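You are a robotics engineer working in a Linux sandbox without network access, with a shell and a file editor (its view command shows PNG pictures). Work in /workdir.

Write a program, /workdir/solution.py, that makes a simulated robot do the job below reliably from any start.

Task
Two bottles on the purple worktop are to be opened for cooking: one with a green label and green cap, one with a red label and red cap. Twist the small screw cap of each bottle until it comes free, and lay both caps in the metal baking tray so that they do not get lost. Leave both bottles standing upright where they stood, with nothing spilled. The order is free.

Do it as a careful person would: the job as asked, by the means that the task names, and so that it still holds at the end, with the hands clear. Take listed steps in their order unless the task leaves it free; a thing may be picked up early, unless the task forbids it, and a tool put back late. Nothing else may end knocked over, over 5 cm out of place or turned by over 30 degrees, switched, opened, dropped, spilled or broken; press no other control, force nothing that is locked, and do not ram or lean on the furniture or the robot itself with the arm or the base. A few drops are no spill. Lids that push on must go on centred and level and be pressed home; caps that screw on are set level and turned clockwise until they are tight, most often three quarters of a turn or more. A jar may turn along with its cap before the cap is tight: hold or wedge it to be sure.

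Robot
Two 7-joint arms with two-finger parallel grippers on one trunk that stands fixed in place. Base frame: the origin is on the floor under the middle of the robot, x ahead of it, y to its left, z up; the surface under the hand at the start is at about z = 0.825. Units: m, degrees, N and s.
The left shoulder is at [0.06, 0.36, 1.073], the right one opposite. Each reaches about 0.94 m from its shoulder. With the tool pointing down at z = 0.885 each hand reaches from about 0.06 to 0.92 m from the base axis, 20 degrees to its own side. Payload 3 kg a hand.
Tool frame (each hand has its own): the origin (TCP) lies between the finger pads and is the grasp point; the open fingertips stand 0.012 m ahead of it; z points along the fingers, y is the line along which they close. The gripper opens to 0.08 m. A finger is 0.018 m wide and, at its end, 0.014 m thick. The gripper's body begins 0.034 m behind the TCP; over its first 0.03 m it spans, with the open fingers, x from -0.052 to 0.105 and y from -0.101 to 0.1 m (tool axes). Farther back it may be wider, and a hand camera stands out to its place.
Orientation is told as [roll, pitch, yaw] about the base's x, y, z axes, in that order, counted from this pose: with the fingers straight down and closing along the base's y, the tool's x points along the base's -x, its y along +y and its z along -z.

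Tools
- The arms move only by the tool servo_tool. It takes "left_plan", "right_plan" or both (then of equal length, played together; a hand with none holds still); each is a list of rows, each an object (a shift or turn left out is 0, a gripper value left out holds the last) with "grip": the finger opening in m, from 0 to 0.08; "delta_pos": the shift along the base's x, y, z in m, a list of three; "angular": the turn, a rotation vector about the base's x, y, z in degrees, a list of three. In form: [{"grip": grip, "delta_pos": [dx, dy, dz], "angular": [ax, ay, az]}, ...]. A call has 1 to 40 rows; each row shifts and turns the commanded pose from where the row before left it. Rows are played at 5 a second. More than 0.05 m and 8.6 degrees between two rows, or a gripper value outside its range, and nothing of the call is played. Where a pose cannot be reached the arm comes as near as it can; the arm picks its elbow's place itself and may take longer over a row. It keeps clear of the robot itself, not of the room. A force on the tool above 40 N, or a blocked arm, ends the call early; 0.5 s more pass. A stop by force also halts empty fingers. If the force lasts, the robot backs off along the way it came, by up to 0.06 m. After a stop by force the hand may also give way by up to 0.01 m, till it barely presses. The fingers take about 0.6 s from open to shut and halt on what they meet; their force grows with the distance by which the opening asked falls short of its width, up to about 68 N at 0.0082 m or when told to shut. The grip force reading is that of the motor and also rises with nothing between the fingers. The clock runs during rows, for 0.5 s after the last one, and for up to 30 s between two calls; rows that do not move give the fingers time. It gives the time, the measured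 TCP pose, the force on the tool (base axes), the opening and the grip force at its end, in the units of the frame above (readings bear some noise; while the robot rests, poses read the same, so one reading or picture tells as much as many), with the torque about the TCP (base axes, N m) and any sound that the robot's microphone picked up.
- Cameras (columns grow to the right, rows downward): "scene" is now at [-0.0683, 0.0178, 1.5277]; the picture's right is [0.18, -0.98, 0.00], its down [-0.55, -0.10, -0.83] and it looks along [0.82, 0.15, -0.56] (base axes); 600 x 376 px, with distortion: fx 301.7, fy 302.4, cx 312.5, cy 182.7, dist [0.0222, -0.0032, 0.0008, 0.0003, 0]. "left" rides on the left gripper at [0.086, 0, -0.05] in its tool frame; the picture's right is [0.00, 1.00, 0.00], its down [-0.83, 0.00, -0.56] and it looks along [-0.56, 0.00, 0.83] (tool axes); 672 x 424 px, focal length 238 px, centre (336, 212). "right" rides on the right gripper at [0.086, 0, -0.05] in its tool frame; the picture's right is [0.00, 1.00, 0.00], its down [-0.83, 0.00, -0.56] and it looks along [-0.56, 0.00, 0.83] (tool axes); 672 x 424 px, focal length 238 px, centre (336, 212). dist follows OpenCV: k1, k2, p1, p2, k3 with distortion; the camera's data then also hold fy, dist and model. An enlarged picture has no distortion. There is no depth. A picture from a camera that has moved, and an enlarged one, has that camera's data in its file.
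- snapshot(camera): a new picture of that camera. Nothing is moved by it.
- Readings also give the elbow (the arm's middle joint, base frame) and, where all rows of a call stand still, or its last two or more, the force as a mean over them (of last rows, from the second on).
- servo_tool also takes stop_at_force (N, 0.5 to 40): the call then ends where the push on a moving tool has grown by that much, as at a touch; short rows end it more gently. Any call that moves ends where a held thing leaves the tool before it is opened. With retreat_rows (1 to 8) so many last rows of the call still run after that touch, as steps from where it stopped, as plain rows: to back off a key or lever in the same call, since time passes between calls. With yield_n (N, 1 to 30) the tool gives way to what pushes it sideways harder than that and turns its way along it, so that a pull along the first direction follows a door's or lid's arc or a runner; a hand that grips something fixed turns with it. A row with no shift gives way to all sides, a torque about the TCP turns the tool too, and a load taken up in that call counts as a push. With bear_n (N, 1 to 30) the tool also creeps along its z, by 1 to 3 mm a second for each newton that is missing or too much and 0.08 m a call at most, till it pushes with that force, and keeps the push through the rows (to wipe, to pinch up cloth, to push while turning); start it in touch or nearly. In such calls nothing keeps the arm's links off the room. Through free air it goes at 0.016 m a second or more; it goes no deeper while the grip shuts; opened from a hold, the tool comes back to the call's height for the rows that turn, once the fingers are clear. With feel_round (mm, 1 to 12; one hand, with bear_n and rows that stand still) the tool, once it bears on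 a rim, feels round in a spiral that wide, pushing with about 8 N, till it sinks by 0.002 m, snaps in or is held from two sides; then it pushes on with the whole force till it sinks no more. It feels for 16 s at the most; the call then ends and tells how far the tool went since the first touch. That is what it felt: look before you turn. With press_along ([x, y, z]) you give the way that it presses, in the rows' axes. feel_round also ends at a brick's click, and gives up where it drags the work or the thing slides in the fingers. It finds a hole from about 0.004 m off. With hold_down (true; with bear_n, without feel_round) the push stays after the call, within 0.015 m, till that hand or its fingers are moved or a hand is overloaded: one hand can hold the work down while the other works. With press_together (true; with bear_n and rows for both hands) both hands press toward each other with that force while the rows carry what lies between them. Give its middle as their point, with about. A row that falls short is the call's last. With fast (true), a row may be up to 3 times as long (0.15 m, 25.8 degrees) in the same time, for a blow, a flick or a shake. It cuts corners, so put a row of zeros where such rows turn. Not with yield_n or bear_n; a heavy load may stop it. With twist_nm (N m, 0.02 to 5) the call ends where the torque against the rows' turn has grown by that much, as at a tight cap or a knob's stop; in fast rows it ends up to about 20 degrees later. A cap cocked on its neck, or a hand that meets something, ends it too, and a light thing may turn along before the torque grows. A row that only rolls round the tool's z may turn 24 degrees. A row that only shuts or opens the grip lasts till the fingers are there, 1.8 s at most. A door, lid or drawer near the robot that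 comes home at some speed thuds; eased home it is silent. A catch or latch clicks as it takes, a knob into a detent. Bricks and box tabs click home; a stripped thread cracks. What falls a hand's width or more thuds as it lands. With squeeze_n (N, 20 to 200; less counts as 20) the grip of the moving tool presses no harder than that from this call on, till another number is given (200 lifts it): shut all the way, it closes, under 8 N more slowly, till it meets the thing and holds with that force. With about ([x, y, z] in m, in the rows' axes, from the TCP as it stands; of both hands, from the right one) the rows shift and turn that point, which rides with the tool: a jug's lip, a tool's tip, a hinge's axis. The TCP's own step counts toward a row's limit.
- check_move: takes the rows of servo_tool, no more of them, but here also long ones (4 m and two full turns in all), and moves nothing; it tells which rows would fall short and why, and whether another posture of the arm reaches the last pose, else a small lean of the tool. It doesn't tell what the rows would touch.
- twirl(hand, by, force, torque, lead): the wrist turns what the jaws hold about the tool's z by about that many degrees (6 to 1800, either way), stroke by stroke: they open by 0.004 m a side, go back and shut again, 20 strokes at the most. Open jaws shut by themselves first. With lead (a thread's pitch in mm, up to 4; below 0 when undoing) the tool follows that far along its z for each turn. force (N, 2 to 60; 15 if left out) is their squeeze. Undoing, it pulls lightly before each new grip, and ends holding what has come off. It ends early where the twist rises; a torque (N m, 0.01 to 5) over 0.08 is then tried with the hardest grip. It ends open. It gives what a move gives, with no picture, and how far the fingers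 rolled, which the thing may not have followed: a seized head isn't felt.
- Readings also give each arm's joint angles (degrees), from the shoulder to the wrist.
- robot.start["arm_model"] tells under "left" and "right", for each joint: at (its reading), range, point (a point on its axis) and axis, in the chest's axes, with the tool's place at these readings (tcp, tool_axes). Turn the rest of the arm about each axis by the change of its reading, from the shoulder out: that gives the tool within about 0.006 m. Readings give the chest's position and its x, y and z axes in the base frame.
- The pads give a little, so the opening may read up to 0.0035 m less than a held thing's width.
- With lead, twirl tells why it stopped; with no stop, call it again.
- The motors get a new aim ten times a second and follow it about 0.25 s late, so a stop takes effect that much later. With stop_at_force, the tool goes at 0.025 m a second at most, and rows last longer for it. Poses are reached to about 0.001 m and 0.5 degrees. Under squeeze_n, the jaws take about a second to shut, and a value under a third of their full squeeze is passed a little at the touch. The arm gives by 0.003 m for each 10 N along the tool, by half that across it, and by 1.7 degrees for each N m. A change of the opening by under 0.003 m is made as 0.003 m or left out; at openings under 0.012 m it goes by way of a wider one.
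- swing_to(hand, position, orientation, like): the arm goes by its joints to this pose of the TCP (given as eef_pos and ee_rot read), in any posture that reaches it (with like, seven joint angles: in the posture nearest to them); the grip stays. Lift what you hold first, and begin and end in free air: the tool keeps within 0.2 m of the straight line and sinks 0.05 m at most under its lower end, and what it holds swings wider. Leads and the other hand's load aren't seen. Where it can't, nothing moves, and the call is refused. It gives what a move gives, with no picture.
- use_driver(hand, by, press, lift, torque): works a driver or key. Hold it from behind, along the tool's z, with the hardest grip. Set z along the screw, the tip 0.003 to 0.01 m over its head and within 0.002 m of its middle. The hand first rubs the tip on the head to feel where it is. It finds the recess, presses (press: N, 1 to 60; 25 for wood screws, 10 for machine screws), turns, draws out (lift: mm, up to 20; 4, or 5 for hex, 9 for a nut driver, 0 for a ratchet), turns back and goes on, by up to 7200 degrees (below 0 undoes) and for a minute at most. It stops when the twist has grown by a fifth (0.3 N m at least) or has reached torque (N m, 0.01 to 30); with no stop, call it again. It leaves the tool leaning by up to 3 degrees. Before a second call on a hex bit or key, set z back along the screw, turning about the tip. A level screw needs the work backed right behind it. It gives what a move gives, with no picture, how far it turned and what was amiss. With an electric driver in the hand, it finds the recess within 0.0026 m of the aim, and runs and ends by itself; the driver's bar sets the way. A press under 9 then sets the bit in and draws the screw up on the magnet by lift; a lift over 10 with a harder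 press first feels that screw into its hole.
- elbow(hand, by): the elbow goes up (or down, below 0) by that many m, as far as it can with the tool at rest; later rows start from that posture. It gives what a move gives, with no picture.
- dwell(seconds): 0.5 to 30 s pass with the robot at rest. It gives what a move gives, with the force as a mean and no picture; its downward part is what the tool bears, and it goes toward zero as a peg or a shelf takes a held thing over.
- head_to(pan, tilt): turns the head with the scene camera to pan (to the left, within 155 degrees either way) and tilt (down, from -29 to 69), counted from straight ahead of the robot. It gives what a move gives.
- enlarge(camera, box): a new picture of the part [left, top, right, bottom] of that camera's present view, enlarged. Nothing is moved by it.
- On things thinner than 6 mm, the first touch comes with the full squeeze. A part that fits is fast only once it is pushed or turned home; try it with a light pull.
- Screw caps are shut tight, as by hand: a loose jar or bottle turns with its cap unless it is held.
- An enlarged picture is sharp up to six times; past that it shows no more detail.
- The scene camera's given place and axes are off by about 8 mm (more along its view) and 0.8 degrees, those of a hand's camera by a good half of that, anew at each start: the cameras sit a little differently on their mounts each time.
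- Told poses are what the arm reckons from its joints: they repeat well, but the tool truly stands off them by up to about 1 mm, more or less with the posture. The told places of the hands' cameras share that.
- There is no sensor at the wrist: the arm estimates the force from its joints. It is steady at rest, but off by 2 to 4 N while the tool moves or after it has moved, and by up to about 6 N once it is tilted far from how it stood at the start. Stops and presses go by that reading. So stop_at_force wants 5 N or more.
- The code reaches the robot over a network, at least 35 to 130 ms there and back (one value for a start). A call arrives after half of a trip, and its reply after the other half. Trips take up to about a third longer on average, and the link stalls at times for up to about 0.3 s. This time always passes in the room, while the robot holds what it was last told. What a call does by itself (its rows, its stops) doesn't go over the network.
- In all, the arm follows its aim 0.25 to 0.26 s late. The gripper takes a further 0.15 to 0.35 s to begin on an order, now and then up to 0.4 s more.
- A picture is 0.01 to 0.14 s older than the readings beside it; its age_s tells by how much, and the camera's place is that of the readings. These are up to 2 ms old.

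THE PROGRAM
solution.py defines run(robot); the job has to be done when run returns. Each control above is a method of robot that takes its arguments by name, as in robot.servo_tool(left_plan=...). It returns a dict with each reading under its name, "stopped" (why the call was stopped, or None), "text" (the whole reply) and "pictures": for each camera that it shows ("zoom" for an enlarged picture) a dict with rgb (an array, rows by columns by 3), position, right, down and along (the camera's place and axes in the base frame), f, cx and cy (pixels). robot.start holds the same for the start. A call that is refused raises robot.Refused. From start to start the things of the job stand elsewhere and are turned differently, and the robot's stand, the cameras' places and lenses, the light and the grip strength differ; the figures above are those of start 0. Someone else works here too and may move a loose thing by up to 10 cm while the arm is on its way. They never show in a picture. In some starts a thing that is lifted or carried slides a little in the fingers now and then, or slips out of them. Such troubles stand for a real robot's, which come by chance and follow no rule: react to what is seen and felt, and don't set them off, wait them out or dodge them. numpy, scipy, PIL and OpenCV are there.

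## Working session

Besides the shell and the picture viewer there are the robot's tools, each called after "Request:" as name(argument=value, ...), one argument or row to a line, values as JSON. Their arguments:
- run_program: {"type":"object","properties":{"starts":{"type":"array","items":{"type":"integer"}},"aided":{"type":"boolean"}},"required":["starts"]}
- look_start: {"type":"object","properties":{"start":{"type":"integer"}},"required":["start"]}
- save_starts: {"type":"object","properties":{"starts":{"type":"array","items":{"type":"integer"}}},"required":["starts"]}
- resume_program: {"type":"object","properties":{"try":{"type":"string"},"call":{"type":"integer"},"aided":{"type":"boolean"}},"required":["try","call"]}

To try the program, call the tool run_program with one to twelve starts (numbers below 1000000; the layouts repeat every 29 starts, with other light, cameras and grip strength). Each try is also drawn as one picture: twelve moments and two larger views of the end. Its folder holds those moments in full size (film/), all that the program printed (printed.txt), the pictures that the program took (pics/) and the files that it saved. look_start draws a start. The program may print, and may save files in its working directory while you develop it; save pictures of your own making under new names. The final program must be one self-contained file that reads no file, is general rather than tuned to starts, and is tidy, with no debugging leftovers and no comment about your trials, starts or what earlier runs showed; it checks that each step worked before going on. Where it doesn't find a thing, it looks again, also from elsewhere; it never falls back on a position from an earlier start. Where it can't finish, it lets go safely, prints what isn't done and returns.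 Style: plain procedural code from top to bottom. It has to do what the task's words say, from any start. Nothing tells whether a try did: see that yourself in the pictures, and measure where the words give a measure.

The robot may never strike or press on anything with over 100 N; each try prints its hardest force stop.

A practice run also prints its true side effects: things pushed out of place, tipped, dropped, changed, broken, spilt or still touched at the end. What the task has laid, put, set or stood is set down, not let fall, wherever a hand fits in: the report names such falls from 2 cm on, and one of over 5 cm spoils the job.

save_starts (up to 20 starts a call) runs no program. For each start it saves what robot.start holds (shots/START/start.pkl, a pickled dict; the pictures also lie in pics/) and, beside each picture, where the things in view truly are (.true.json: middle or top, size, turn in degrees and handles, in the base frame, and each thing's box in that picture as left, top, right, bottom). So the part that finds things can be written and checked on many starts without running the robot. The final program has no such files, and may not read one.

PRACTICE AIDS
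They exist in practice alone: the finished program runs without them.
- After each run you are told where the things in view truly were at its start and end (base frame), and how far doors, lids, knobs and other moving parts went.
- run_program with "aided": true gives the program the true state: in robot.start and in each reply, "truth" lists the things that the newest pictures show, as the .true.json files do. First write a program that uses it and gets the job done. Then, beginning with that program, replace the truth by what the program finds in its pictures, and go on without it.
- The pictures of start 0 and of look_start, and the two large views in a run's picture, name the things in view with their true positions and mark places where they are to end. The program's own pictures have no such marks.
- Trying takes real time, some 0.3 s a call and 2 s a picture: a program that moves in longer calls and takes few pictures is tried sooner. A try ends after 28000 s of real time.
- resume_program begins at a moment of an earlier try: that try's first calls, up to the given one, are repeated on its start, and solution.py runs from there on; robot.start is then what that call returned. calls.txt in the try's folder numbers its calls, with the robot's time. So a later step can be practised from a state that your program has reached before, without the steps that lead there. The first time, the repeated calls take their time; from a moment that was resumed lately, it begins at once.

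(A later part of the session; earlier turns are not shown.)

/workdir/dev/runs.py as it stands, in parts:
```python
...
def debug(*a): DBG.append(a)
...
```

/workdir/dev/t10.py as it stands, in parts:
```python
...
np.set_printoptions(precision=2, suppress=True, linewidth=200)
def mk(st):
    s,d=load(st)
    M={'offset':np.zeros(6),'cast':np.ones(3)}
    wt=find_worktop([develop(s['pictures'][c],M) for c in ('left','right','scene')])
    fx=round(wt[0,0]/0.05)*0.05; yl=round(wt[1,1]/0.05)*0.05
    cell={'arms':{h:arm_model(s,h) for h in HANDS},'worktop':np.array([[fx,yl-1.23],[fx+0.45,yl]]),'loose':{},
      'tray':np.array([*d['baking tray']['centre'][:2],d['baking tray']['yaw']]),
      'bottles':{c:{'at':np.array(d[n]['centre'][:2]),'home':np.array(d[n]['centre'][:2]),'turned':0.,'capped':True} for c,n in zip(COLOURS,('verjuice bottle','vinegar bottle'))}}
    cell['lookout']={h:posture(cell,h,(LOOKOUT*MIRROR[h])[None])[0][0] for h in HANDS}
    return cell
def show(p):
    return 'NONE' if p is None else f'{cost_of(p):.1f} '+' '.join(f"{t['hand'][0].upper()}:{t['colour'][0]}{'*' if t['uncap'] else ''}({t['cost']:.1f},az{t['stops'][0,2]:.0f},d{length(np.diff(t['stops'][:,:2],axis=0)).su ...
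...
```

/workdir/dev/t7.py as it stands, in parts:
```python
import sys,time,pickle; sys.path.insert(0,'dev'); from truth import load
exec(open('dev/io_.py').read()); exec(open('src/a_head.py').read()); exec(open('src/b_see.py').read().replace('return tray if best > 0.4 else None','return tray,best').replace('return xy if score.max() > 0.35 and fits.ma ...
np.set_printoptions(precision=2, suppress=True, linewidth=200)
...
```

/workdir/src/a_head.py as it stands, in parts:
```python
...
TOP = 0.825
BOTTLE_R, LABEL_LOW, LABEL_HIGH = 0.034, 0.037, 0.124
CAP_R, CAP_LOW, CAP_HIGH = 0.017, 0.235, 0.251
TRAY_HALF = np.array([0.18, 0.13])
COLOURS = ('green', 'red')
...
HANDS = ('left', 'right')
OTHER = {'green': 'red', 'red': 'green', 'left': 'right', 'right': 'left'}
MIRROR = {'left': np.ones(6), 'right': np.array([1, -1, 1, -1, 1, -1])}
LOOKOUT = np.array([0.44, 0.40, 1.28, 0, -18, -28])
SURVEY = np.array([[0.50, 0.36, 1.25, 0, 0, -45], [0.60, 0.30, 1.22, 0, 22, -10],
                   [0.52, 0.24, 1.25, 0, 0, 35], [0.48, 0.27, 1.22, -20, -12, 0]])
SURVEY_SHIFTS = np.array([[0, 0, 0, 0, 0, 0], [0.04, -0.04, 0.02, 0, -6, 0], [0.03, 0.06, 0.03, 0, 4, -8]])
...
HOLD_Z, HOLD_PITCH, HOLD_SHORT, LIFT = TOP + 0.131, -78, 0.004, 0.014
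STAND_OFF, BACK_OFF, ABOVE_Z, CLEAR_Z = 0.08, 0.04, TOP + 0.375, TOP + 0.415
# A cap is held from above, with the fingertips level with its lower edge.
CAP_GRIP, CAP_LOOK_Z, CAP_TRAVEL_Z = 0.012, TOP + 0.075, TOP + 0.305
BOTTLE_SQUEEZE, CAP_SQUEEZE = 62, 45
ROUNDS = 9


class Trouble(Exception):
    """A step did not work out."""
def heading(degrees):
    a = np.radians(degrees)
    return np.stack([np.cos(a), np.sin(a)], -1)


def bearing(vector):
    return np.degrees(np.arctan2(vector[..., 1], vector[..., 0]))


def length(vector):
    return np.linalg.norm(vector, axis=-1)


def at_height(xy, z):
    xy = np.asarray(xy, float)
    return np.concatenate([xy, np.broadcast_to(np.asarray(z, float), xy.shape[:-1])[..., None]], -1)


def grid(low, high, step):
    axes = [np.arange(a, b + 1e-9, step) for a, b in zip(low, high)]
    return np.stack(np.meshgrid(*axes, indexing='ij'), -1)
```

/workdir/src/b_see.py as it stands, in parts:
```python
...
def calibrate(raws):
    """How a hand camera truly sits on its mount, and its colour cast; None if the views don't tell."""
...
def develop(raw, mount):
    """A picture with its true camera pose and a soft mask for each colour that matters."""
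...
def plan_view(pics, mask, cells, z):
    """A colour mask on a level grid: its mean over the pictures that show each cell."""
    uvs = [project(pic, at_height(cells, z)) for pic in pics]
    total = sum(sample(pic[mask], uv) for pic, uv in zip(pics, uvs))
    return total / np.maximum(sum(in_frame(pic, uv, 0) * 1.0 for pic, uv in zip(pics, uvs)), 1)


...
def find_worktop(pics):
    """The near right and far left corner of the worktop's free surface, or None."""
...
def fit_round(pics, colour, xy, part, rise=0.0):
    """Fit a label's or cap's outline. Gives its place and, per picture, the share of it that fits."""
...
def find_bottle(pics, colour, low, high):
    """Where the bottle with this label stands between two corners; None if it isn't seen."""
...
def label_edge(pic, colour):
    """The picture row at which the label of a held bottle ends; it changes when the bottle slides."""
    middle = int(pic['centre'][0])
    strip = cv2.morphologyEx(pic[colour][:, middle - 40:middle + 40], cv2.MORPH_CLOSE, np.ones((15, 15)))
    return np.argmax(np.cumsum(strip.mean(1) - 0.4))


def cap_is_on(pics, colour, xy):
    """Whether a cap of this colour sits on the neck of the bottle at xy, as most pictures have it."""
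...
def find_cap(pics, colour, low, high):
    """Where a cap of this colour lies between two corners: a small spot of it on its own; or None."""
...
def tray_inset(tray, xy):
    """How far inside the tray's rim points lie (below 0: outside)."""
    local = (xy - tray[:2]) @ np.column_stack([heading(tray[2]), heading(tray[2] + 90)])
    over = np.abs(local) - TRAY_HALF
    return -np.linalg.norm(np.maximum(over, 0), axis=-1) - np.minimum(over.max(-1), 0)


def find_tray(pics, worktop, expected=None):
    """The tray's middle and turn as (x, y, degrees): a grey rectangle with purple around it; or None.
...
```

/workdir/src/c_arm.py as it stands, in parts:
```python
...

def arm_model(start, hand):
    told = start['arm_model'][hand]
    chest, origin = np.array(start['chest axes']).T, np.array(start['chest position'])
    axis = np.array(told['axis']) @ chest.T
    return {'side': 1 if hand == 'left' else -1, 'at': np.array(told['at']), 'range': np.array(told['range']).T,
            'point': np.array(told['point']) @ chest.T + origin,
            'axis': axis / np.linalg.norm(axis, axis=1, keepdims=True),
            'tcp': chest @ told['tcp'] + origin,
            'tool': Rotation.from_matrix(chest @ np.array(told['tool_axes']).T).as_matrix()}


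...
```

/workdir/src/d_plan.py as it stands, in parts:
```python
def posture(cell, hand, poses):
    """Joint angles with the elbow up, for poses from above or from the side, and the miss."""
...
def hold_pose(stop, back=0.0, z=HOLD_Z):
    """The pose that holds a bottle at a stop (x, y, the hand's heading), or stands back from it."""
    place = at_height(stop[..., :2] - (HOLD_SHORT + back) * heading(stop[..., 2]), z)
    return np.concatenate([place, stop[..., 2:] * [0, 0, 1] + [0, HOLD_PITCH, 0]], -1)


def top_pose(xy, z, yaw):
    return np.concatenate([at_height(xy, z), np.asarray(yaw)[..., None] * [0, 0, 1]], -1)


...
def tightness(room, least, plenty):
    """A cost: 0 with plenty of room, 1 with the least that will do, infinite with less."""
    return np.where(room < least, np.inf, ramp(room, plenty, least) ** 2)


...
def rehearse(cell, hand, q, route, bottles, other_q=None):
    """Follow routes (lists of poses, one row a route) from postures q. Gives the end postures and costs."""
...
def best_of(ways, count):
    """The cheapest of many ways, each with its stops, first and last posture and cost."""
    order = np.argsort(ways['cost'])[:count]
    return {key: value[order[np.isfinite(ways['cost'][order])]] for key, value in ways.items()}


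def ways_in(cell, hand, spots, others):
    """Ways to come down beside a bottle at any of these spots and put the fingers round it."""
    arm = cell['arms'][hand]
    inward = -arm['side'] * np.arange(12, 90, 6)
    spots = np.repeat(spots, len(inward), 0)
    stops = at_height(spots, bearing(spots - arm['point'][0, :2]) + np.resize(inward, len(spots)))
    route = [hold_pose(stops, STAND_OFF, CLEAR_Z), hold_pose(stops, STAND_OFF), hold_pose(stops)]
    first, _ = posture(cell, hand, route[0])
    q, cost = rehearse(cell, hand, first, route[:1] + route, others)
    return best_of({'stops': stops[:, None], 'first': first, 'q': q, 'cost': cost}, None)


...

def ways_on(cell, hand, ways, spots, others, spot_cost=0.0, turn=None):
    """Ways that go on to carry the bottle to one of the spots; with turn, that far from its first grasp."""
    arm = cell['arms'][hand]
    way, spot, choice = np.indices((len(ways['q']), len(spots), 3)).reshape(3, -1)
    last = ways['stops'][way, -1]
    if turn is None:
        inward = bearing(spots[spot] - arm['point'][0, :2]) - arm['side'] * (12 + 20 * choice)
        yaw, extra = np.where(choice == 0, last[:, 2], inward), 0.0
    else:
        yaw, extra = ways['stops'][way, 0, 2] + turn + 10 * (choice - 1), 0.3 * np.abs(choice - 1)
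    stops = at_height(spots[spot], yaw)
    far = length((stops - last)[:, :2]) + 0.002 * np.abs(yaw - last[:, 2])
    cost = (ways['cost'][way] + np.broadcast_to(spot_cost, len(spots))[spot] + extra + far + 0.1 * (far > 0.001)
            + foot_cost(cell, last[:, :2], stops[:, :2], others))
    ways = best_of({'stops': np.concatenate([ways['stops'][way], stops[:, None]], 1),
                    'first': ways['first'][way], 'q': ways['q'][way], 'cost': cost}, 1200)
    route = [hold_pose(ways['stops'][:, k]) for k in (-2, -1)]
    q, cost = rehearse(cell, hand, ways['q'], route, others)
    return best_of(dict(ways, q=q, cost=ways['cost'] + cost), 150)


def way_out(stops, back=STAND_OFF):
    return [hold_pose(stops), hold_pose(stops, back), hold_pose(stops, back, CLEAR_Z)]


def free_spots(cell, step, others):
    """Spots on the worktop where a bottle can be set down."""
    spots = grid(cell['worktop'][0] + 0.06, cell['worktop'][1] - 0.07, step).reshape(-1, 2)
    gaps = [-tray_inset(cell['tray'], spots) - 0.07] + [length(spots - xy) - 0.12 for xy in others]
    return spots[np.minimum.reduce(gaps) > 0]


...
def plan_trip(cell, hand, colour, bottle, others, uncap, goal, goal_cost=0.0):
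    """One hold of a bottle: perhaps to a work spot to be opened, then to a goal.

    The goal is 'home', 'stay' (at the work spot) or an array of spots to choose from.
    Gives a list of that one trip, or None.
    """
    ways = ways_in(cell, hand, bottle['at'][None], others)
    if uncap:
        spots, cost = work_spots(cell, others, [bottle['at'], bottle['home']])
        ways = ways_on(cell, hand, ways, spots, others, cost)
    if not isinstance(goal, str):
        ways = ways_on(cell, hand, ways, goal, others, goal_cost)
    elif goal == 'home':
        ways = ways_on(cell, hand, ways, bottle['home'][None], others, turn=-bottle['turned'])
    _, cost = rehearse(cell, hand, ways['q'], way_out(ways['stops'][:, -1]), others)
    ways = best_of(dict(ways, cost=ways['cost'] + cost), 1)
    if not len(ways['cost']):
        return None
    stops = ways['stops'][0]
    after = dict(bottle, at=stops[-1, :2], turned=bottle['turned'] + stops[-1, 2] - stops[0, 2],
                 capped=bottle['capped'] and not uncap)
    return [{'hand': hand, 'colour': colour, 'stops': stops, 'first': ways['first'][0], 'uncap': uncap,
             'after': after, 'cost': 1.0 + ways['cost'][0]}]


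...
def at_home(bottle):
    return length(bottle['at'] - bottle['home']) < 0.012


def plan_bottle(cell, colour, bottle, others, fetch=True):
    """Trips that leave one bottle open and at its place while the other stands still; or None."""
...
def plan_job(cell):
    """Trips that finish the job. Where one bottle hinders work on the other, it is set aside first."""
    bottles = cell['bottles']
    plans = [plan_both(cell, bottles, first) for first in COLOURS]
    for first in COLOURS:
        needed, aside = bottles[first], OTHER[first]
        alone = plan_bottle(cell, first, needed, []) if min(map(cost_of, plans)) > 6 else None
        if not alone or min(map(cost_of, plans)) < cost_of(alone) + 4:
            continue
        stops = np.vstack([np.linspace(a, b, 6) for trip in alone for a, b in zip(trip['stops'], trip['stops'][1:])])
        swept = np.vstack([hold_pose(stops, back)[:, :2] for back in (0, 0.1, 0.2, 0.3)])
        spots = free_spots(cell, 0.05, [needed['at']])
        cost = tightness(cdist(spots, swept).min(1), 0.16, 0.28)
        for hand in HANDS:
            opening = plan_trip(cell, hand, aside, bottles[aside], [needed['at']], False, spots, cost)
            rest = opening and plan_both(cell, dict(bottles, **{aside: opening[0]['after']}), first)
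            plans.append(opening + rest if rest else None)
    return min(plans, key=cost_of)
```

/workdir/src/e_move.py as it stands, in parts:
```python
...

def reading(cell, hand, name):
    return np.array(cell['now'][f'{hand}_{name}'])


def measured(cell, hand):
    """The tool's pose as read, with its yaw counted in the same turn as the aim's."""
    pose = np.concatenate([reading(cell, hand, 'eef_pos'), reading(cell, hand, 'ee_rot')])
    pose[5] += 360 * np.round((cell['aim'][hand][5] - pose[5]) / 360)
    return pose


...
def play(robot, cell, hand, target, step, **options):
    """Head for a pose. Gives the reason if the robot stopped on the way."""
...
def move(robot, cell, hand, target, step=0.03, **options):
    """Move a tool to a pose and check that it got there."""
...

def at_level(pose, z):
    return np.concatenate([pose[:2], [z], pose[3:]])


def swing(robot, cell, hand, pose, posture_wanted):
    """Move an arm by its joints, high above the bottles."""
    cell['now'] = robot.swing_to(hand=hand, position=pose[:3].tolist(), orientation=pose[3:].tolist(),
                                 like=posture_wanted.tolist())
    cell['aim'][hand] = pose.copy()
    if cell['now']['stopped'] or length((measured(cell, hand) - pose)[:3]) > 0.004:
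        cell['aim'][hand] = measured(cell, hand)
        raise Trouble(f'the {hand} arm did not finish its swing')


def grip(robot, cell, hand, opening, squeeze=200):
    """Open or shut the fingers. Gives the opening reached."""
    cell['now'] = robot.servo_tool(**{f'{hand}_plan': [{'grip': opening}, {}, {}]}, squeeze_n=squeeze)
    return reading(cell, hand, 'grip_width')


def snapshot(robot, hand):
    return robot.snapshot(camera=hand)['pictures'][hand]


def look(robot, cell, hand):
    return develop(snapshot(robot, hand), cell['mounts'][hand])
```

```bash
cd /workdir && grep -h -B3 "Trouble" runs/007_start19/printed.txt | cut -c1-260; python3 - <<'EOF'
s=open('src/a_head.py').read()
s=s.replace("STAND_OFF, BACK_OFF, ABOVE_Z, CLEAR_Z = 0.08, 0.04,","STAND_OFF, BACK_OFF, ABOVE_Z, CLEAR_Z = 0.08, 0.025,")
open('src/a_head.py','w').write(s)

s=open('src/c_arm.py').read()
s+='''

def at_level(pose, z):
    return np.concatenate([at_height(pose[..., :2], z), pose[..., 3:]], -1)


def drawn_in(arm, pose, by):
    """A pose shifted level toward the arm's shoulder."""
    shift = np.asarray(by)[..., None] * heading(bearing(pose[..., :2] - arm['point'][0, :2]))
    return np.concatenate([pose[..., :2] - shift, pose[..., 2:]], -1)


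def way_up(arm, stop, back):
    """The poses from beside a bottle up to where the arm can swing clear of everything."""
    return [hold_pose(stop, back), hold_pose(stop, back, ABOVE_Z), drawn_in(arm, hold_pose(stop, back, CLEAR_Z), 0.05)]
'''
open('src/c_arm.py','w').write(s)

s=open('src/d_plan.py').read()
old=s[s.index("    route = [hold_pose(stops, STAND_OFF, CLEAR_Z)"):s.index("def ways_on")]
new='''    route = way_up(arm, stops, STAND_OFF)[::-1] + [hold_pose(stops)]
    first, _ = posture(cell, hand, route[0])
    q, cost = rehearse(cell, hand, first, route[:1] + route, others)
    cost[first[:, 3] < 50] = np.inf  # a swing does not end with the elbow as straight as that
    for failed in cell['failed'][hand]:
        cost += 0.6 * (length((stops - failed) / [0.03, 0.03, 10]) < 1)
    return best_of({'stops': stops[:, None], 'first': first, 'q': q, 'cost': cost}, None)


def foot_cost(cell, a, b, others):
    """The cost of the gap from a bottle carried from a to b to the tray, the caps and the other bottle."""
    path = a + (b - a) * np.linspace(0, 1, 25)[:, None, None]
    gaps = np.minimum.reduce([-tray_inset(cell['tray'], path) - BOTTLE_R]
                             + [length(path - xy) - CAP_R - BOTTLE_R for xy in cell['loose'].values()]
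                             + [length(path - xy) - 2 * BOTTLE_R for xy in others])
    given = np.maximum(0.016 - np.minimum(gaps[0], np.maximum(gaps[-1], 0.004)), 0)  # an end may be narrow itself
    return tightness(gaps.min(0) + given, 0.012, 0.04)


'''
s=s.replace(old,new)
old=s[s.index("def way_out"):s.index("def free_spots")]
new='''def way_out_cost(cell, hand, ways, others):
    """What it costs to let go at the end of each way and rise."""
    stops = ways['stops'][:, -1]
    return rehearse(cell, hand, ways['q'], [hold_pose(stops)] + way_up(cell['arms'][hand], stops, BACK_OFF), others)[1]


'''
s=s.replace(old,new)
s=s.replace("""        ways = ways_on(cell, hand, ways, spots, others, cost)
""","""        ways = ways_on(cell, hand, ways, spots, others, cost)
        ways['cost'] += 0.5 * np.minimum(way_out_cost(cell, hand, ways, others), 1.5)
""")
s=s.replace("""    _, cost = rehearse(cell, hand, ways['q'], way_out(ways['stops'][:, -1]), others)
    ways = best_of(dict(ways, cost=ways['cost'] + cost), 1)
""","""    ways = best_of(dict(ways, cost=ways['cost'] + way_out_cost(cell, hand, ways, others)), 1)
""")
s=s.replace("""            plans.append(opening + rest if rest else None)
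    return min(plans, key=cost_of)
""","""            plans.append(opening + rest if rest else None)
    if not any(plans):
        plans = [plan_bottle(cell, colour, bottles[colour], [bottles[OTHER[colour]]['at']]) for colour in COLOURS]
    return min(filter(None, plans), key=cost_of, default=[])


def way_down(cell, hand, spots, spot_cost):
    \"\"\"The best way to bring the fingers down on one of these spots: a high pose and a low one; or None.\"\"\"
    arm, turns = cell['arms'][hand], np.arange(-60, 181, 20)
    cost, spots = np.repeat(spot_cost, len(turns)), np.repeat(spots, len(turns), 0)
    outward = spots - arm['point'][0, :2]
    low = top_pose(spots, CAP_LOOK_Z, bearing(outward) - arm['side'] * np.resize(turns, len(spots)))
    high = drawn_in(arm, at_level(low, CAP_TRAVEL_Z), np.maximum(length(outward) - 0.69, 0))
    here, q = (np.tile(now, (len(spots), 1)) for now in (cell['aim'][hand], reading(cell, hand, 'joint angles')))
    bottles = [bottle['at'] for bottle in cell['bottles'].values()]
    cost = cost + rehearse(cell, hand, q, [here, high, low, at_level(low, TOP + CAP_GRIP)], bottles,
                           reading(cell, OTHER[hand], 'joint angles'))[1]
    fingers = spots + np.array([-0.04, -0.02, 0.02, 0.04])[:, None, None] * heading(low[:, 5] + 90)
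    gaps = ([np.abs(tray_inset(cell['tray'], fingers) - 0.01) - 0.01]
            + [np.where(length(spots - xy) > 0.01, length(fingers - xy) - CAP_R, 1) for xy in cell['loose'].values()])
    cost += 0.3 * tightness(np.minimum.reduce(gaps).min(0), 0.008, 0.03) + 0.001 * np.abs(low - here)[:, 5]
    debug('way down', hand, cost.min(initial=np.inf))
    return (high[cost.argmin()], low[cost.argmin()]) if np.isfinite(cost).any() else None


def laying_spots(cell, hand):
    \"\"\"Spots for a cap and what each costs: in the tray or, failing that, on the worktop near it.\"\"\"
    spots = grid(cell['worktop'][0] + 0.05, cell['worktop'][1] - 0.03, 0.025).reshape(-1, 2)
    spots = spots[length(spots - cell['arms'][hand]['point'][0, :2]) < 0.82]
    inset = tray_inset(cell['tray'], spots)
    taken = [*cell['loose'].values(), *(bottle['home'] for bottle in cell['bottles'].values())]
    room = np.minimum.reduce([np.abs(inset)] + [length(spots - xy) - 0.01 for xy in taken])
    cost = (0.5 * tightness(room, 0.055, 0.1) + length(spots - cell['aim'][hand][:2])
            + np.where(inset > 0, 0, 5 - 10 * inset))
    best = np.argsort(cost)[:100]
    return spots[best], cost[best]
""")
open('src/d_plan.py','w').write(s)

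s=open('src/e_move.py').read()
old=s[s.index("def at_level"):s.index("def swing")]
s=s.replace(old,"")
old=s[s.index("def reading"):s.index("def measured")]
s=s.replace(old,"")
open('src/e_move.py','w').write(s)
s=open('src/c_arm.py').read()
s=s.replace("def arm_model",old+"def arm_model")
open('src/c_arm.py','w').write(s)
EOF
cat > src/f_job.py <<'EOF'


# ---------------------------------------------------------------- taking stock

def to_lookout(robot, cell, hand):
    """From high up, bring an arm to its lookout in its usual posture."""
    try:
        swing(robot, cell, hand, LOOKOUT * MIRROR[hand], cell['lookout'][hand])
    except robot.Refused:
        move(robot, cell, hand, LOOKOUT * MIRROR[hand])


def survey_views(robot, cell, shift):
    """Pictures of the worktop from several poses of each hand, which end at their lookouts."""
    raws = {hand: [] for hand in HANDS}
    for pose in SURVEY + shift:
        for hand in HANDS:
            move(robot, cell, hand, pose * MIRROR[hand])
            raws[hand].append(snapshot(robot, hand))
    for hand in HANDS:
        to_lookout(robot, cell, hand)
        raws[hand].append(snapshot(robot, hand))
    return raws


def note_bottle(cell, colour, pics):
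    """Find a bottle and its cap in the survey's pictures."""
    bottle = cell['bottles'][colour]
    xy = find_bottle(pics, colour, *cell['worktop'])
    bottle['seen'] = xy is not None
    if xy is None:
        return
    bottle['at'] = xy
    if bottle['away']:  # its place may have been taken meanwhile; then the nearest free one has to do
        spots = bottle['home'] + grid((-0.1, -0.1), (0.1, 0.1), 0.005).reshape(-1, 2)
        room = np.minimum(-tray_inset(cell['tray'], spots),
                          length(spots - cell['bottles'][OTHER[colour]]['home']) - BOTTLE_R) - BOTTLE_R
        bottle['home'] = spots[(length(spots - bottle['home']) + (room < 0.005)).argmin()]
        bottle['away'] = not at_home(bottle)
    else:
        bottle['home'] = xy
    on, lying = cap_is_on(pics, colour, xy), find_cap(pics, colour, *cell['worktop'])
    if on != (lying is not None):
        bottle['capped'] = on
    if lying is not None and not bottle['capped'] and colour not in cell['held caps'].values():
        cell['loose'][colour] = lying


def take_stock(robot, cell, shift):
    """Find the worktop, the tray, the bottles and the caps."""
    raws = survey_views(robot, cell, shift)
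    for hand in HANDS:
        cell['mounts'][hand] = cell['mounts'][hand] or calibrate([robot.start['pictures'][hand]] + raws[hand])
        if not cell['mounts'][hand]:
            raise Trouble(f'the {hand} camera shows too little')
    pics = [develop(raw, cell['mounts'][hand]) for hand in HANDS for raw in raws[hand]]
    worktop = find_worktop(pics)
    tray = None if worktop is None else find_tray(pics, worktop)
    if tray is None:
        raise Trouble('the worktop with the tray is not seen')
    cell.update(worktop=worktop, tray=tray, loose={})
    for colour in COLOURS:
        note_bottle(cell, colour, pics)
    debug('stock', worktop.ravel(), tray, cell['bottles'], cell['loose'])


def watch(robot, cell, hands, colours=COLOURS):
    """Check with these hands' cameras that the bottles and the tray still are where they were."""
    pics = [look(robot, cell, hand) for hand in hands]
    for colour in colours:
        at = cell['bottles'][colour]['at']
        xy = find_bottle(pics, colour, at - 0.13, at + 0.13)
        if xy is not None and length(xy - at) > 0.02:
            raise Trouble(f'the {colour} bottle has been moved')
    tray = find_tray(pics, cell['worktop'], cell['tray'])
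    if tray is not None and tray is not cell['tray']:
        raise Trouble('the tray has been moved')


# ---------------------------------------------------------------- bottles

def sight(robot, cell, hand, colour, stop):
    """The stop at which the bottle right in front of the hand truly stands."""
    pic = look(robot, cell, hand)
    guesses = [stop[:2] + ahead * heading(stop[2]) for ahead in (0, 0.01, -0.01)]
    place, fits = max((fit_round([pic], colour, xy, 'label') for xy in guesses), key=lambda fit: fit[1][0])
    debug('sight', place * 1000, fits, (place[:2] - stop[:2]) * 1000)
    if fits[0] < 0.25 or length(place[:2] - stop[:2]) > 0.02:
        raise Trouble(f'the {colour} bottle is not in front of the hand')
    return at_height(place[:2], stop[2])


def close_in(robot, cell, hand, colour, stop, backs):
    """Step up to a bottle by sight and grip it. Gives the stop at which it is held."""
    for back in backs:
        stop = sight(robot, cell, hand, colour, stop)
        cell['way back'][hand] = way_up(cell['arms'][hand], stop, max(back, BACK_OFF))
        move(robot, cell, hand, hold_pose(stop, back), 0.008)
    bottle = cell['bottles'][colour]
    bottle.update(at=stop[:2], home=bottle['home'] if bottle['away'] else stop[:2], away=True)
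    if abs(grip(robot, cell, hand, 0.0, BOTTLE_SQUEEZE) - 2 * BOTTLE_R) > 0.01:
        raise Trouble(f'the {colour} bottle is not in the fingers')
    return stop


def take_bottle(robot, cell, trip):
    """Come down beside a bottle, watching it on the way, and grip it."""
    hand, stop = trip['hand'], trip['stops'][0]
    beside, above, high = way_up(cell['arms'][hand], stop, STAND_OFF)
    watch(robot, cell, HANDS)
    swing(robot, cell, hand, high, trip['first'])
    cell['way back'][hand] = [above, high]
    for pose in np.linspace(above, beside, 5):
        move(robot, cell, hand, pose, 0.012)
        watch(robot, cell, (hand, OTHER[hand]))
    return close_in(robot, cell, hand, trip['colour'], stop, (0.05, BACK_OFF, 0.0))


def set_down(robot, cell, hand):
    """Lower a held bottle until the worktop bears it."""
    play(robot, cell, hand, at_level(cell['aim'][hand], HOLD_Z - 0.002), 0.0012, stop_at_force=12)


def let_go(robot, cell, hand, stop):
    """Open the fingers round a standing bottle and draw them back a little."""
    grip(robot, cell, hand, 0.08)
    move(robot, cell, hand, hold_pose(stop, BACK_OFF), 0.005)


def haul(robot, cell, hand, colour, stop, goal):
    """Carry the held bottle just above the worktop toward a goal, in stages, and set it down.

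    Gives the stop reached, and whether the bottle still sits in the fingers as it did.
    """
    bottle = cell['bottles'][colour]
    edge = label_edge(look(robot, cell, hand), colour)
    stopped = play(robot, cell, hand, hold_pose(stop, z=HOLD_Z + LIFT), 0.004)
    for stage in np.linspace(stop, goal, 2 + int(length((goal - stop) / [0.08, 0.08, 30])))[1:]:
        if stopped or abs(label_edge(look(robot, cell, hand), colour) - edge) > SLIDE_PIXELS:
            break
        watch(robot, cell, [OTHER[hand]], [OTHER[colour]])
        stopped = play(robot, cell, hand, hold_pose(stage, z=HOLD_Z + LIFT), 0.005, stop_at_force=7)
        reached = stop_of(cell['aim'][hand])
        bottle.update(at=reached[:2], turned=bottle['turned'] + reached[2] - stop[2])
        cell['way back'][hand] = way_up(cell['arms'][hand], reached, BACK_OFF)
        stop = reached
    set_down(robot, cell, hand)
    return stop, abs(label_edge(look(robot, cell, hand), colour) - edge) <= SLIDE_PIXELS


def carry(robot, cell, hand, colour, stop, goal):
    """Bring the held bottle to a goal and stand it there. Whenever it has slid it is gripped anew."""
    for _ in range(8):
        if length((goal - stop)[:2]) < 0.005 and abs(goal[2] - stop[2]) < 3:
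            return stop
        stop, firm = haul(robot, cell, hand, colour, stop, goal)
        if not firm:
            let_go(robot, cell, hand, stop)
            stop = close_in(robot, cell, hand, colour, stop, [0.0])
    raise Trouble(f'the {colour} bottle does not get to its goal')


def withdraw(robot, cell, hand):
    """Stand a held bottle down, let go of all but a freed cap, and go back to the lookout."""
    if not holds_cap(cell, hand):
        cell['held caps'].pop(hand, None)
    if not cell['way back'][hand]:
        return
    sideways = cell['aim'][hand][4] < -45
    if hand not in cell['held caps'] and reading(cell, hand, 'grip_width') < 0.075:
        if sideways:
            set_down(robot, cell, hand)
        grip(robot, cell, hand, 0.08)
    while cell['way back'][hand]:
        pose = np.concatenate([cell['way back'][hand][0][:3], cell['aim'][hand][3:]])
        far = length((pose - cell['aim'][hand])[:3])
        if far > 0.004 and play(robot, cell, hand, pose, min(far / 5, 0.025)):
            raise Trouble(f'the {hand} hand was stopped on its way back')
        del cell['way back'][hand][0]
    if not sideways:
        play(robot, cell, hand, LOOKOUT * MIRROR[hand], 0.03)
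    to_lookout(robot, cell, hand)


# ---------------------------------------------------------------- caps

def holds_cap(cell, hand):
    return 0.01 < reading(cell, hand, 'grip_width') < 2 * CAP_R + 0.004


def twist_off(robot, cell, colour):
    """With the bottle held by the left hand, unscrew its cap with the right and lift it clear."""
    bottle = cell['bottles'][colour]
    yaw = bearing(bottle['at'] - cell['arms']['right']['point'][0, :2]) - 80
    above = top_pose(bottle['at'], CAP_TRAVEL_Z - 0.015, yaw)
    cell['way back']['right'] = [above]
    pics = []
    for turn in (80, 0):
        move(robot, cell, 'right', above + [0, 0, 0, 0, 0, turn])
        pics.append(look(robot, cell, 'right'))
    place, fits = max((fit_round(pics, colour, bottle['at'], 'cap', rise) for rise in (0, 0.007, 0.014)),
                      key=lambda fit: fit[1].max() - 10 * abs(fit[0][2]))
    debug('cap', place * 1000, fits, (place[:2] - bottle['at']) * 1000)
    if fits.max() < 0.4 or length(place[:2] - bottle['at']) > 0.008:
        raise Trouble(f'the {colour} cap is not seen on the held bottle')
    pose = top_pose(place[:2], TOP + CAP_LOW + CAP_GRIP + max(place[2], 0), yaw)
    for squeeze, force in ((CAP_SQUEEZE, 25), (65, 50)):
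        move(robot, cell, 'right', pose, 0.008)
        grip(robot, cell, 'right', 0.0, squeeze)
        if not holds_cap(cell, 'right'):
            raise Trouble(f'the {colour} cap is not in the fingers')
        move(robot, cell, 'right', pose + [0, 0, 0.0005, 0, 0, 60])
        wrist = reading(cell, 'right', 'joint angles')[6]
        cell['now'] = robot.twirl(hand='right', by=-900, force=force, lead=-3)
        cell['aim']['right'][5] += wrist - reading(cell, 'right', 'joint angles')[6]
        cell['aim']['right'] = measured(cell, 'right')
        if 'come off' in str(cell['now']['stopped']):
            break
        grip(robot, cell, 'right', 0.06)
    grip(robot, cell, 'right', 0.0, CAP_SQUEEZE)
    if play(robot, cell, 'right', at_level(cell['aim']['right'], pose[2] + 0.03), 0.003, stop_at_force=15):
        raise Trouble(f'the {colour} cap does not lift off')
    bottle['capped'], cell['held caps']['right'] = False, colour
    move(robot, cell, 'right', at_level(cell['aim']['right'], CAP_TRAVEL_Z), 0.015)


def come_down(robot, cell, hand, high, low):
    """Follow a way down to a spot. Gives the tray's pose if it has been moved, and stays high then."""
    cell['way back'][hand] = [high]
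    move(robot, cell, hand, high, 0.025)
    pic = look(robot, cell, hand)
    tray = find_tray([pic], cell['worktop'], cell['tray'])
    if tray is not None and tray is not cell['tray']:
        return tray
    move(robot, cell, hand, low, 0.02)
    return None


def touch_down(robot, cell, hand, z):
    """Lower the fingers gently to a height or till they touch. Gives how far above it they are."""
    move(robot, cell, hand, at_level(cell['aim'][hand], TOP + 0.05), 0.008)
    for _ in range(3):
        play(robot, cell, hand, at_level(cell['aim'][hand], z), 0.0012, stop_at_force=6)
        if measured(cell, hand)[2] < z + 0.012:
            break
    return measured(cell, hand)[2] - z


def lay_cap(robot, cell, hand):
    """Lay the held cap in the tray or, if the hand does not reach there, on the worktop."""
    colour, known_tray = cell['held caps'][hand], cell['tray']
    for _ in range(4):
        if not holds_cap(cell, hand):
            raise Trouble(f'the {colour} cap has left the fingers')
        way = way_down(cell, hand, *laying_spots(cell, hand))
        if way is None:
            raise Trouble(f'the {hand} hand finds no free way down')
        high, low = way
        moved_tray = come_down(robot, cell, hand, high, low)
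        if moved_tray is not None:
            cell['tray'] = moved_tray
            continue
        cell['way back'][hand] = [low, high]
        in_tray = tray_inset(cell['tray'], low[:2]) > 0
        ground = low[:2] + grid((-0.035, -0.035), (0.035, 0.035), 0.005)
        purple = plan_view([look(robot, cell, hand)], 'purple', ground, TOP).mean()
        debug('ground', in_tray, purple)
        if (purple < 0.05 or not in_tray) and touch_down(robot, cell, hand, TOP + CAP_GRIP - 0.001) < 0.014:
            break
        for pose in way[::-1]:
            move(robot, cell, hand, pose, 0.02)
    else:
        raise Trouble(f'there is no clear place for the {colour} cap')
    grip(robot, cell, hand, 0.055)
    del cell['held caps'][hand]
    move(robot, cell, hand, low, 0.01)
    cell['way back'][hand] = [high]
    xy = find_cap([look(robot, cell, hand)], colour, low[:2] - 0.06, low[:2] + 0.06)
    if xy is None or not in_tray:
        raise Trouble(f'the {colour} cap is not seen in the tray')
    cell['loose'][colour] = xy
    cell['laid'].add(colour)
    withdraw(robot, cell, hand)
    if cell['tray'] is not known_tray:
        raise Trouble('the tray has been moved')


def fetch_cap(robot, cell, colour):
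    """Pick up a cap that has dropped and lay it in the tray."""
    spot = cell['loose'][colour]
    cell['laid'].add(colour)
    ways = [(hand, way_down(cell, hand, spot[None], [0.0])) for hand in ('right', 'left')]
    hand, way = next(((hand, way) for hand, way in ways if way), (None, None))
    if way is None:
        raise Trouble(f'neither hand gets at the {colour} cap')
    high, low = way
    watch(robot, cell, HANDS)
    if come_down(robot, cell, hand, high, low) is not None:
        raise Trouble('the tray has been moved')
    grip(robot, cell, hand, 0.055)
    xy = find_cap([look(robot, cell, hand)], colour, spot - 0.06, spot + 0.06)
    if xy is None or length(xy - spot) > 0.025:
        raise Trouble(f'the {colour} cap is not under the hand')
    low[:2] = xy
    cell['way back'][hand] = [low, high]
    move(robot, cell, hand, low, 0.008)
    floor = TOP + TRAY_FLOOR * (tray_inset(cell['tray'], xy) > 0)
    if touch_down(robot, cell, hand, floor + CAP_GRIP + 0.003) > 0.006:
        raise Trouble(f'the fingers do not get round the {colour} cap')
    grip(robot, cell, hand, 0.0, CAP_SQUEEZE)
    if not holds_cap(cell, hand):
        raise Trouble(f'the {colour} cap is not in the fingers')
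    cell['held caps'][hand] = colour
    del cell['loose'][colour]
    for pose in (low, high):
        move(robot, cell, hand, pose, 0.012)
    lay_cap(robot, cell, hand)


# ---------------------------------------------------------------- the job

def make_trip(robot, cell, trip):
    """Take a bottle, bring it to the trip's stops, open it at the first if it is to be, and let go."""
    hand, colour = trip['hand'], trip['colour']
    bottle = cell['bottles'][colour]
    cell['failed'][hand].append(trip['stops'][0])  # counts as failed until the bottle is held
    stop = take_bottle(robot, cell, trip)
    cell['failed'][hand].pop()
    for number, planned in enumerate(trip['stops'][1:]):
        place = next(xy for xy in (bottle['home'], stop[:2], planned[:2]) if length(planned[:2] - xy) < 0.012)
        stop = carry(robot, cell, hand, colour, stop, at_height(place, planned[2]))
        if trip['uncap'] and number == 0:
            twist_off(robot, cell, colour)
            lay_cap(robot, cell, 'right')
    let_go(robot, cell, hand, stop)
    bottle['at'] = sight(robot, cell, hand, colour, stop)[:2]
    bottle['away'] = not at_home(bottle)
    withdraw(robot, cell, hand)
    if length(bottle['at'] - stop[:2]) > 0.01:
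        raise Trouble(f'the {colour} bottle did not stay where it was set down')


def cap_in_tray(cell, colour):
    return colour in cell['loose'] and tray_inset(cell['tray'], cell['loose'][colour]) > 0.015


def left_to_do(cell):
    """What is not done yet, in words."""
    undone = []
    for colour, bottle in cell['bottles'].items():
        checks = [(bottle['seen'], 'bottle is not seen standing'), (not bottle['away'], 'bottle is not in its place'),
                  (not bottle['capped'], 'bottle is not open'), (cap_in_tray(cell, colour), 'cap is not in the tray')]
        undone += [f'the {colour} {fault}' for good, fault in checks if not good]
    return undone


def caps_to_fetch(cell):
    """Caps that lie outside the tray, or fell into it."""
    return [colour for colour in cell['loose'] if colour not in cell['laid'] or not cap_in_tray(cell, colour)]


def work(robot, cell):
    """Do what is left of the job, going by the last survey."""
    if not all(bottle['seen'] for bottle in cell['bottles'].values()):
        raise Trouble('a bottle is not seen standing')
    trips = plan_job(cell)
    debug('plan', show(trips))
    for trip in trips:
        make_trip(robot, cell, trip)
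    for colour in caps_to_fetch(cell):
        fetch_cap(robot, cell, colour)


def run(robot):
    start = robot.start
    cell = {'now': start, 'arms': {hand: arm_model(start, hand) for hand in HANDS},
            'aim': {hand: np.concatenate([start[f'{hand}_eef_pos'], start[f'{hand}_ee_rot']]) for hand in HANDS},
            'way back': {hand: [] for hand in HANDS}, 'failed': {hand: [] for hand in HANDS},
            'mounts': dict.fromkeys(HANDS), 'loose': {}, 'held caps': {}, 'laid': set(),
            'bottles': {colour: {'seen': False, 'capped': True, 'away': False, 'turned': 0.0} for colour in COLOURS}}
    cell['lookout'] = {hand: posture(cell, hand, (LOOKOUT * MIRROR[hand])[None])[0][0] for hand in HANDS}
    for attempt in range(ROUNDS):
        try:
            for hand in ('right', 'left'):
                withdraw(robot, cell, hand)
            take_stock(robot, cell, SURVEY_SHIFTS[attempt % len(SURVEY_SHIFTS)])
            for hand in list(cell['held caps']):
                lay_cap(robot, cell, hand)
            if not left_to_do(cell) and not caps_to_fetch(cell):
                break
            if attempt < ROUNDS - 1:
                work(robot, cell)
        except (Trouble, robot.Refused) as trouble:
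            print(f'Looking again, as {trouble}.')
    undone = left_to_do(cell)
    print('Not done: ' + '; '.join(undone) + '.' if undone else 'Both bottles are open and their caps lie in the tray.')
EOF
python3 - <<'EOF'
s=open('/workdir/src/a_head.py').read()
s=s.replace("TRAY_HALF = np.array([0.18, 0.13])","TRAY_HALF, TRAY_FLOOR = np.array([0.18, 0.13]), 0.004")
s=s.replace("BOTTLE_SQUEEZE, CAP_SQUEEZE = 62, 45\n","BOTTLE_SQUEEZE, CAP_SQUEEZE = 62, 45\nSLIDE_PIXELS = 12  # how far a held bottle's label moves in the picture when it slides by 5 mm\n")
open('/workdir/src/a_head.py','w').write(s)
s=open('/workdir/src/c_arm.py').read()
s=s.replace("def top_pose",'''def stop_of(pose):
    """The stop at which this pose holds a bottle."""
    return at_height(pose[:2] + HOLD_SHORT * heading(pose[3] + pose[5]), pose[3] + pose[5])


def top_pose''')
open('/workdir/src/c_arm.py','w').write(s)
s=open('/workdir/dev/t10.py').read()
s=s.replace("def mk(st):","def debug(*a): pass\ndef mk(st):").replace("'loose':{},","'loose':{},'failed':{'left':[],'right':[]},")
open('/workdir/dev/t10.py','w').write(s)
EOF
nproc; time python3 dev/t10.py
```

```text
112 t=191.0 take_bottle servo R [0.8812, -0.097, 0.9562] [-0.3, -78.0, 49.0] F [2.4, -2.7, -1.6] M [0.14, 0.04, 0.7] w 0.0798 0.1 q [2, 54, 19, 70, 106, 30, -134]
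113 pic right take_bottle
   # label 0.0 [900.193 -75.61 ] [0.25]
Trouble: the red bottle is not in front of the hand
2
{'left': array([  0.32, -40.11,  -7.86, 129.09,   5.15,  75.86, -34.97]), 'right': array([  0.35, -40.12,  -7.85, 129.09,   5.15,  75.86, -34.94])} [ -39.07   -1.78    4.13  114.08   70.59  104.09 -116.95]
0 [ 0.5  -0.68] 4.2 L:g*(1.8,az-76,d0.58) L:r*(2.4,az-38,d0.51) 0.7s
1 [ 0.5  -0.63] 4.7 L:g*(3.7,az-84,d0.82) L:r*(1.0,az-100,d0.00) 1.7s
2 [ 0.5  -0.63] 5.7 L:g*(1.8,az-71,d0.50) R:r(1.5,az78,d0.21) L:r*(1.1,az-50,d0.00) R:r(1.3,az74,d0.21) 1.2s
3 [ 0.55 -0.68] 5.3 L:g*(1.5,az-79,d0.29) R:r(1.4,az76,d0.26) L:r*(1.0,az-57,d0.00) R:r(1.4,az74,d0.26) 1.6s
4 [ 0.5  -0.68] 3.3 L:g*(1.8,az-52,d0.53) L:r*(1.6,az-52,d0.31) 1.2s
5 [ 0.55 -0.68] 3.2 L:g*(1.8,az-51,d0.53) L:r*(1.4,az-52,d0.16) 0.7s
6 [ 0.55 -0.63] 5.2 L:g*(1.4,az-100,d0.15) R:r(1.4,az42,d0.26) L:r*(1.0,az-64,d0.00) R:r(1.4,az45,d0.26) 1.4s
7 [ 0.6  -0.73] 7.4 L:g*(1.1,az-59,d0.00) R:r(2.9,az30,d0.30) L:r*(1.7,az-59,d0.00) R:r(1.7,az38,d0.30) 2.7s
8 [ 0.55 -0.73] 5.1 L:g*(1.8,az-71,d0.55) R:r(1.2,az29,d0.07) L:r*(1.0,az-63,d0.00) R:r(1.2,az37,d0.07) 2.4s
9 [ 0.55 -0.73] 3.0 L:g*(1.0,az-85,d0.00) L:r*(2.0,az-71,d0.54) 0.6s
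10 [ 0.55 -0.68] 4.9 L:r(1.4,az-83,d0.31) L:g*(2.0,az-55,d0.80) L:r*(1.4,az-93,d0.31) 2.2s
11 [ 0.5  -0.73] 3.4 L:g*(2.1,az-59,d0.04) L:r*(1.3,az-117,d0.00) 0.7s
12 [ 0.55 -0.68] 3.5 L:g*(1.9,az-72,d0.69) L:r*(1.6,az-55,d0.34) 1.3s
13 [ 0.55 -0.68] 5.2 R:g(1.4,az45,d0.25) L:g*(1.0,az-57,d0.00) R:g(1.4,az50,d0.25) L:r*(1.5,az-53,d0.30) 1.7s
14 [ 0.55 -0.68] 3.9 L:g*(1.4,az-58,d0.21) L:r*(2.5,az-58,d0.04) 0.6s
15 [ 0.55 -0.63] 3.2 L:g*(1.0,az-87,d0.00) L:r*(2.2,az-99,d0.32) 0.5s
16 [ 0.5  -0.68] 4.9 L:g*(1.5,az-86,d0.22) R:r(1.2,az64,d0.10) L:r*(1.0,az-63,d0.00) R:r(1.2,az62,d0.10) 1.2s
17 [ 0.6  -0.68] 4.8 L:g(1.6,az-95,d0.48) L:r*(1.7,az-59,d0.37) L:g*(1.6,az-65,d0.48) 3.1s
18 [ 0.5  -0.63] 3.1 L:g*(1.0,az-64,d0.00) L:r*(2.1,az-68,d0.00) 0.7s
19 [ 0.6  -0.73] 6.1 R:r(1.5,az62,d0.31) L:g*(1.7,az-85,d0.52) R:r(1.4,az61,d0.25) L:r*(1.4,az-52,d0.13) 1.7s
20 [ 0.55 -0.68] 5.7 L:g*(1.8,az-69,d0.62) R:r(1.4,az54,d0.25) L:r*(1.0,az-69,d0.00) R:r(1.4,az54,d0.25) 1.6s
21 [ 0.55 -0.68] 5.1 L:r(1.4,az-57,d0.30) L:g*(2.0,az-62,d0.81) L:r*(1.6,az-58,d0.38) 3.3s
22 [ 0.55 -0.68] 2.6 L:g*(1.6,az-83,d0.40) L:r*(1.0,az-90,d0.00) 0.8s
23 [ 0.55 -0.68] 5.8 R:g(1.7,az105,d0.31) L:g*(1.0,az-64,d0.00) R:g(1.7,az64,d0.31) L:r*(1.5,az-52,d0.13) 1.6s
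24 [ 0.55 -0.73] 4.2 L:g*(1.1,az-104,d0.00) L:r*(3.1,az-105,d0.06) 0.7s
25 [ 0.6  -0.68] 5.1 L:g(1.5,az-47,d0.39) L:r*(1.7,az-59,d0.44) L:g*(1.9,az-41,d0.62) 2.1s
26 [ 0.55 -0.73] 6.2 L:g(1.7,az-68,d0.59) L:r*(1.5,az-68,d0.10) R:r(1.2,az42,d0.10) L:g*(1.8,az-69,d0.59) 8.6s
27 [ 0.5  -0.68] 2.6 L:g*(1.0,az-69,d0.00) L:r*(1.6,az-69,d0.23) 0.8s
28 [ 0.6  -0.63] 5.0 R:g(1.3,az53,d0.21) L:g*(1.0,az-73,d0.00) R:g(1.3,az45,d0.21) L:r*(1.4,az-77,d0.10) 1.1s
real	0m50.104s
user	0m49.592s
sys	0m0.717s
```

```bash
cd /workdir && cat > dev/t18.py <<'EOF'
exec(open('dev/t10.py').read().split("if __name__")[0])
import copy
seed=int(sys.argv[1]); rng=np.random.default_rng(seed); bad=[]; n=0
for st in range(29):
    base=mk(st)
    for k in range(4):
        while True:
            cell=copy.deepcopy(base); d=rng.uniform(0.05,0.10)*heading(rng.uniform(0,360)); what=('green','red','green','red','tray')[rng.integers(5)]
            if what=='tray': cell['tray'][:2]+=d
            else: cell['bottles'][what]['at']+=d; cell['bottles'][what]['home']+=d
            G,R=(cell['bottles'][c]['at'] for c in COLOURS); lo,hi=cell['worktop']
            if length(G-R)>0.09 and all(-tray_inset(cell['tray'],x)>0.05 and np.all(x>lo+0.04) and np.all(x<hi-0.04) for x in (G,R)): break
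        p=plan_job(cell); n+=1
        if sum(t['uncap'] for t in p)<2:
            print(st,what,d,'G',G,'R',R,'T',cell['tray'],'wt',cell['worktop'].ravel(),show(p),flush=True); bad.append(cell)
print(len(bad),'of',n); pickle.dump(bad,open(f'dev/bad{seed}.pkl','wb'))
EOF
export OMP_NUM_THREADS=1 OPENBLAS_NUM_THREADS=1; python3 dev/t18.py 1 > dev/o1.txt & python3 dev/t18.py 2 > dev/o2.txt; wait; cat dev/o1.txt dev/o2.txt
```

```text
0 of 116
2 red [0.04 0.03] G [0.6  0.37] R [0.81 0.19] T [  0.66  -0.14 -21.  ] wt [ 0.5  -0.63  0.95  0.6 ] 1.8 L:g*(1.8,az-71,d0.50)
13 green [ 0.08 -0.04] G [0.92 0.  ] R [0.68 0.17] T [  0.73  -0.41 108.  ] wt [ 0.55 -0.68  1.    0.55] 1.5 L:r*(1.5,az-59,d0.30)
2 of 116
```

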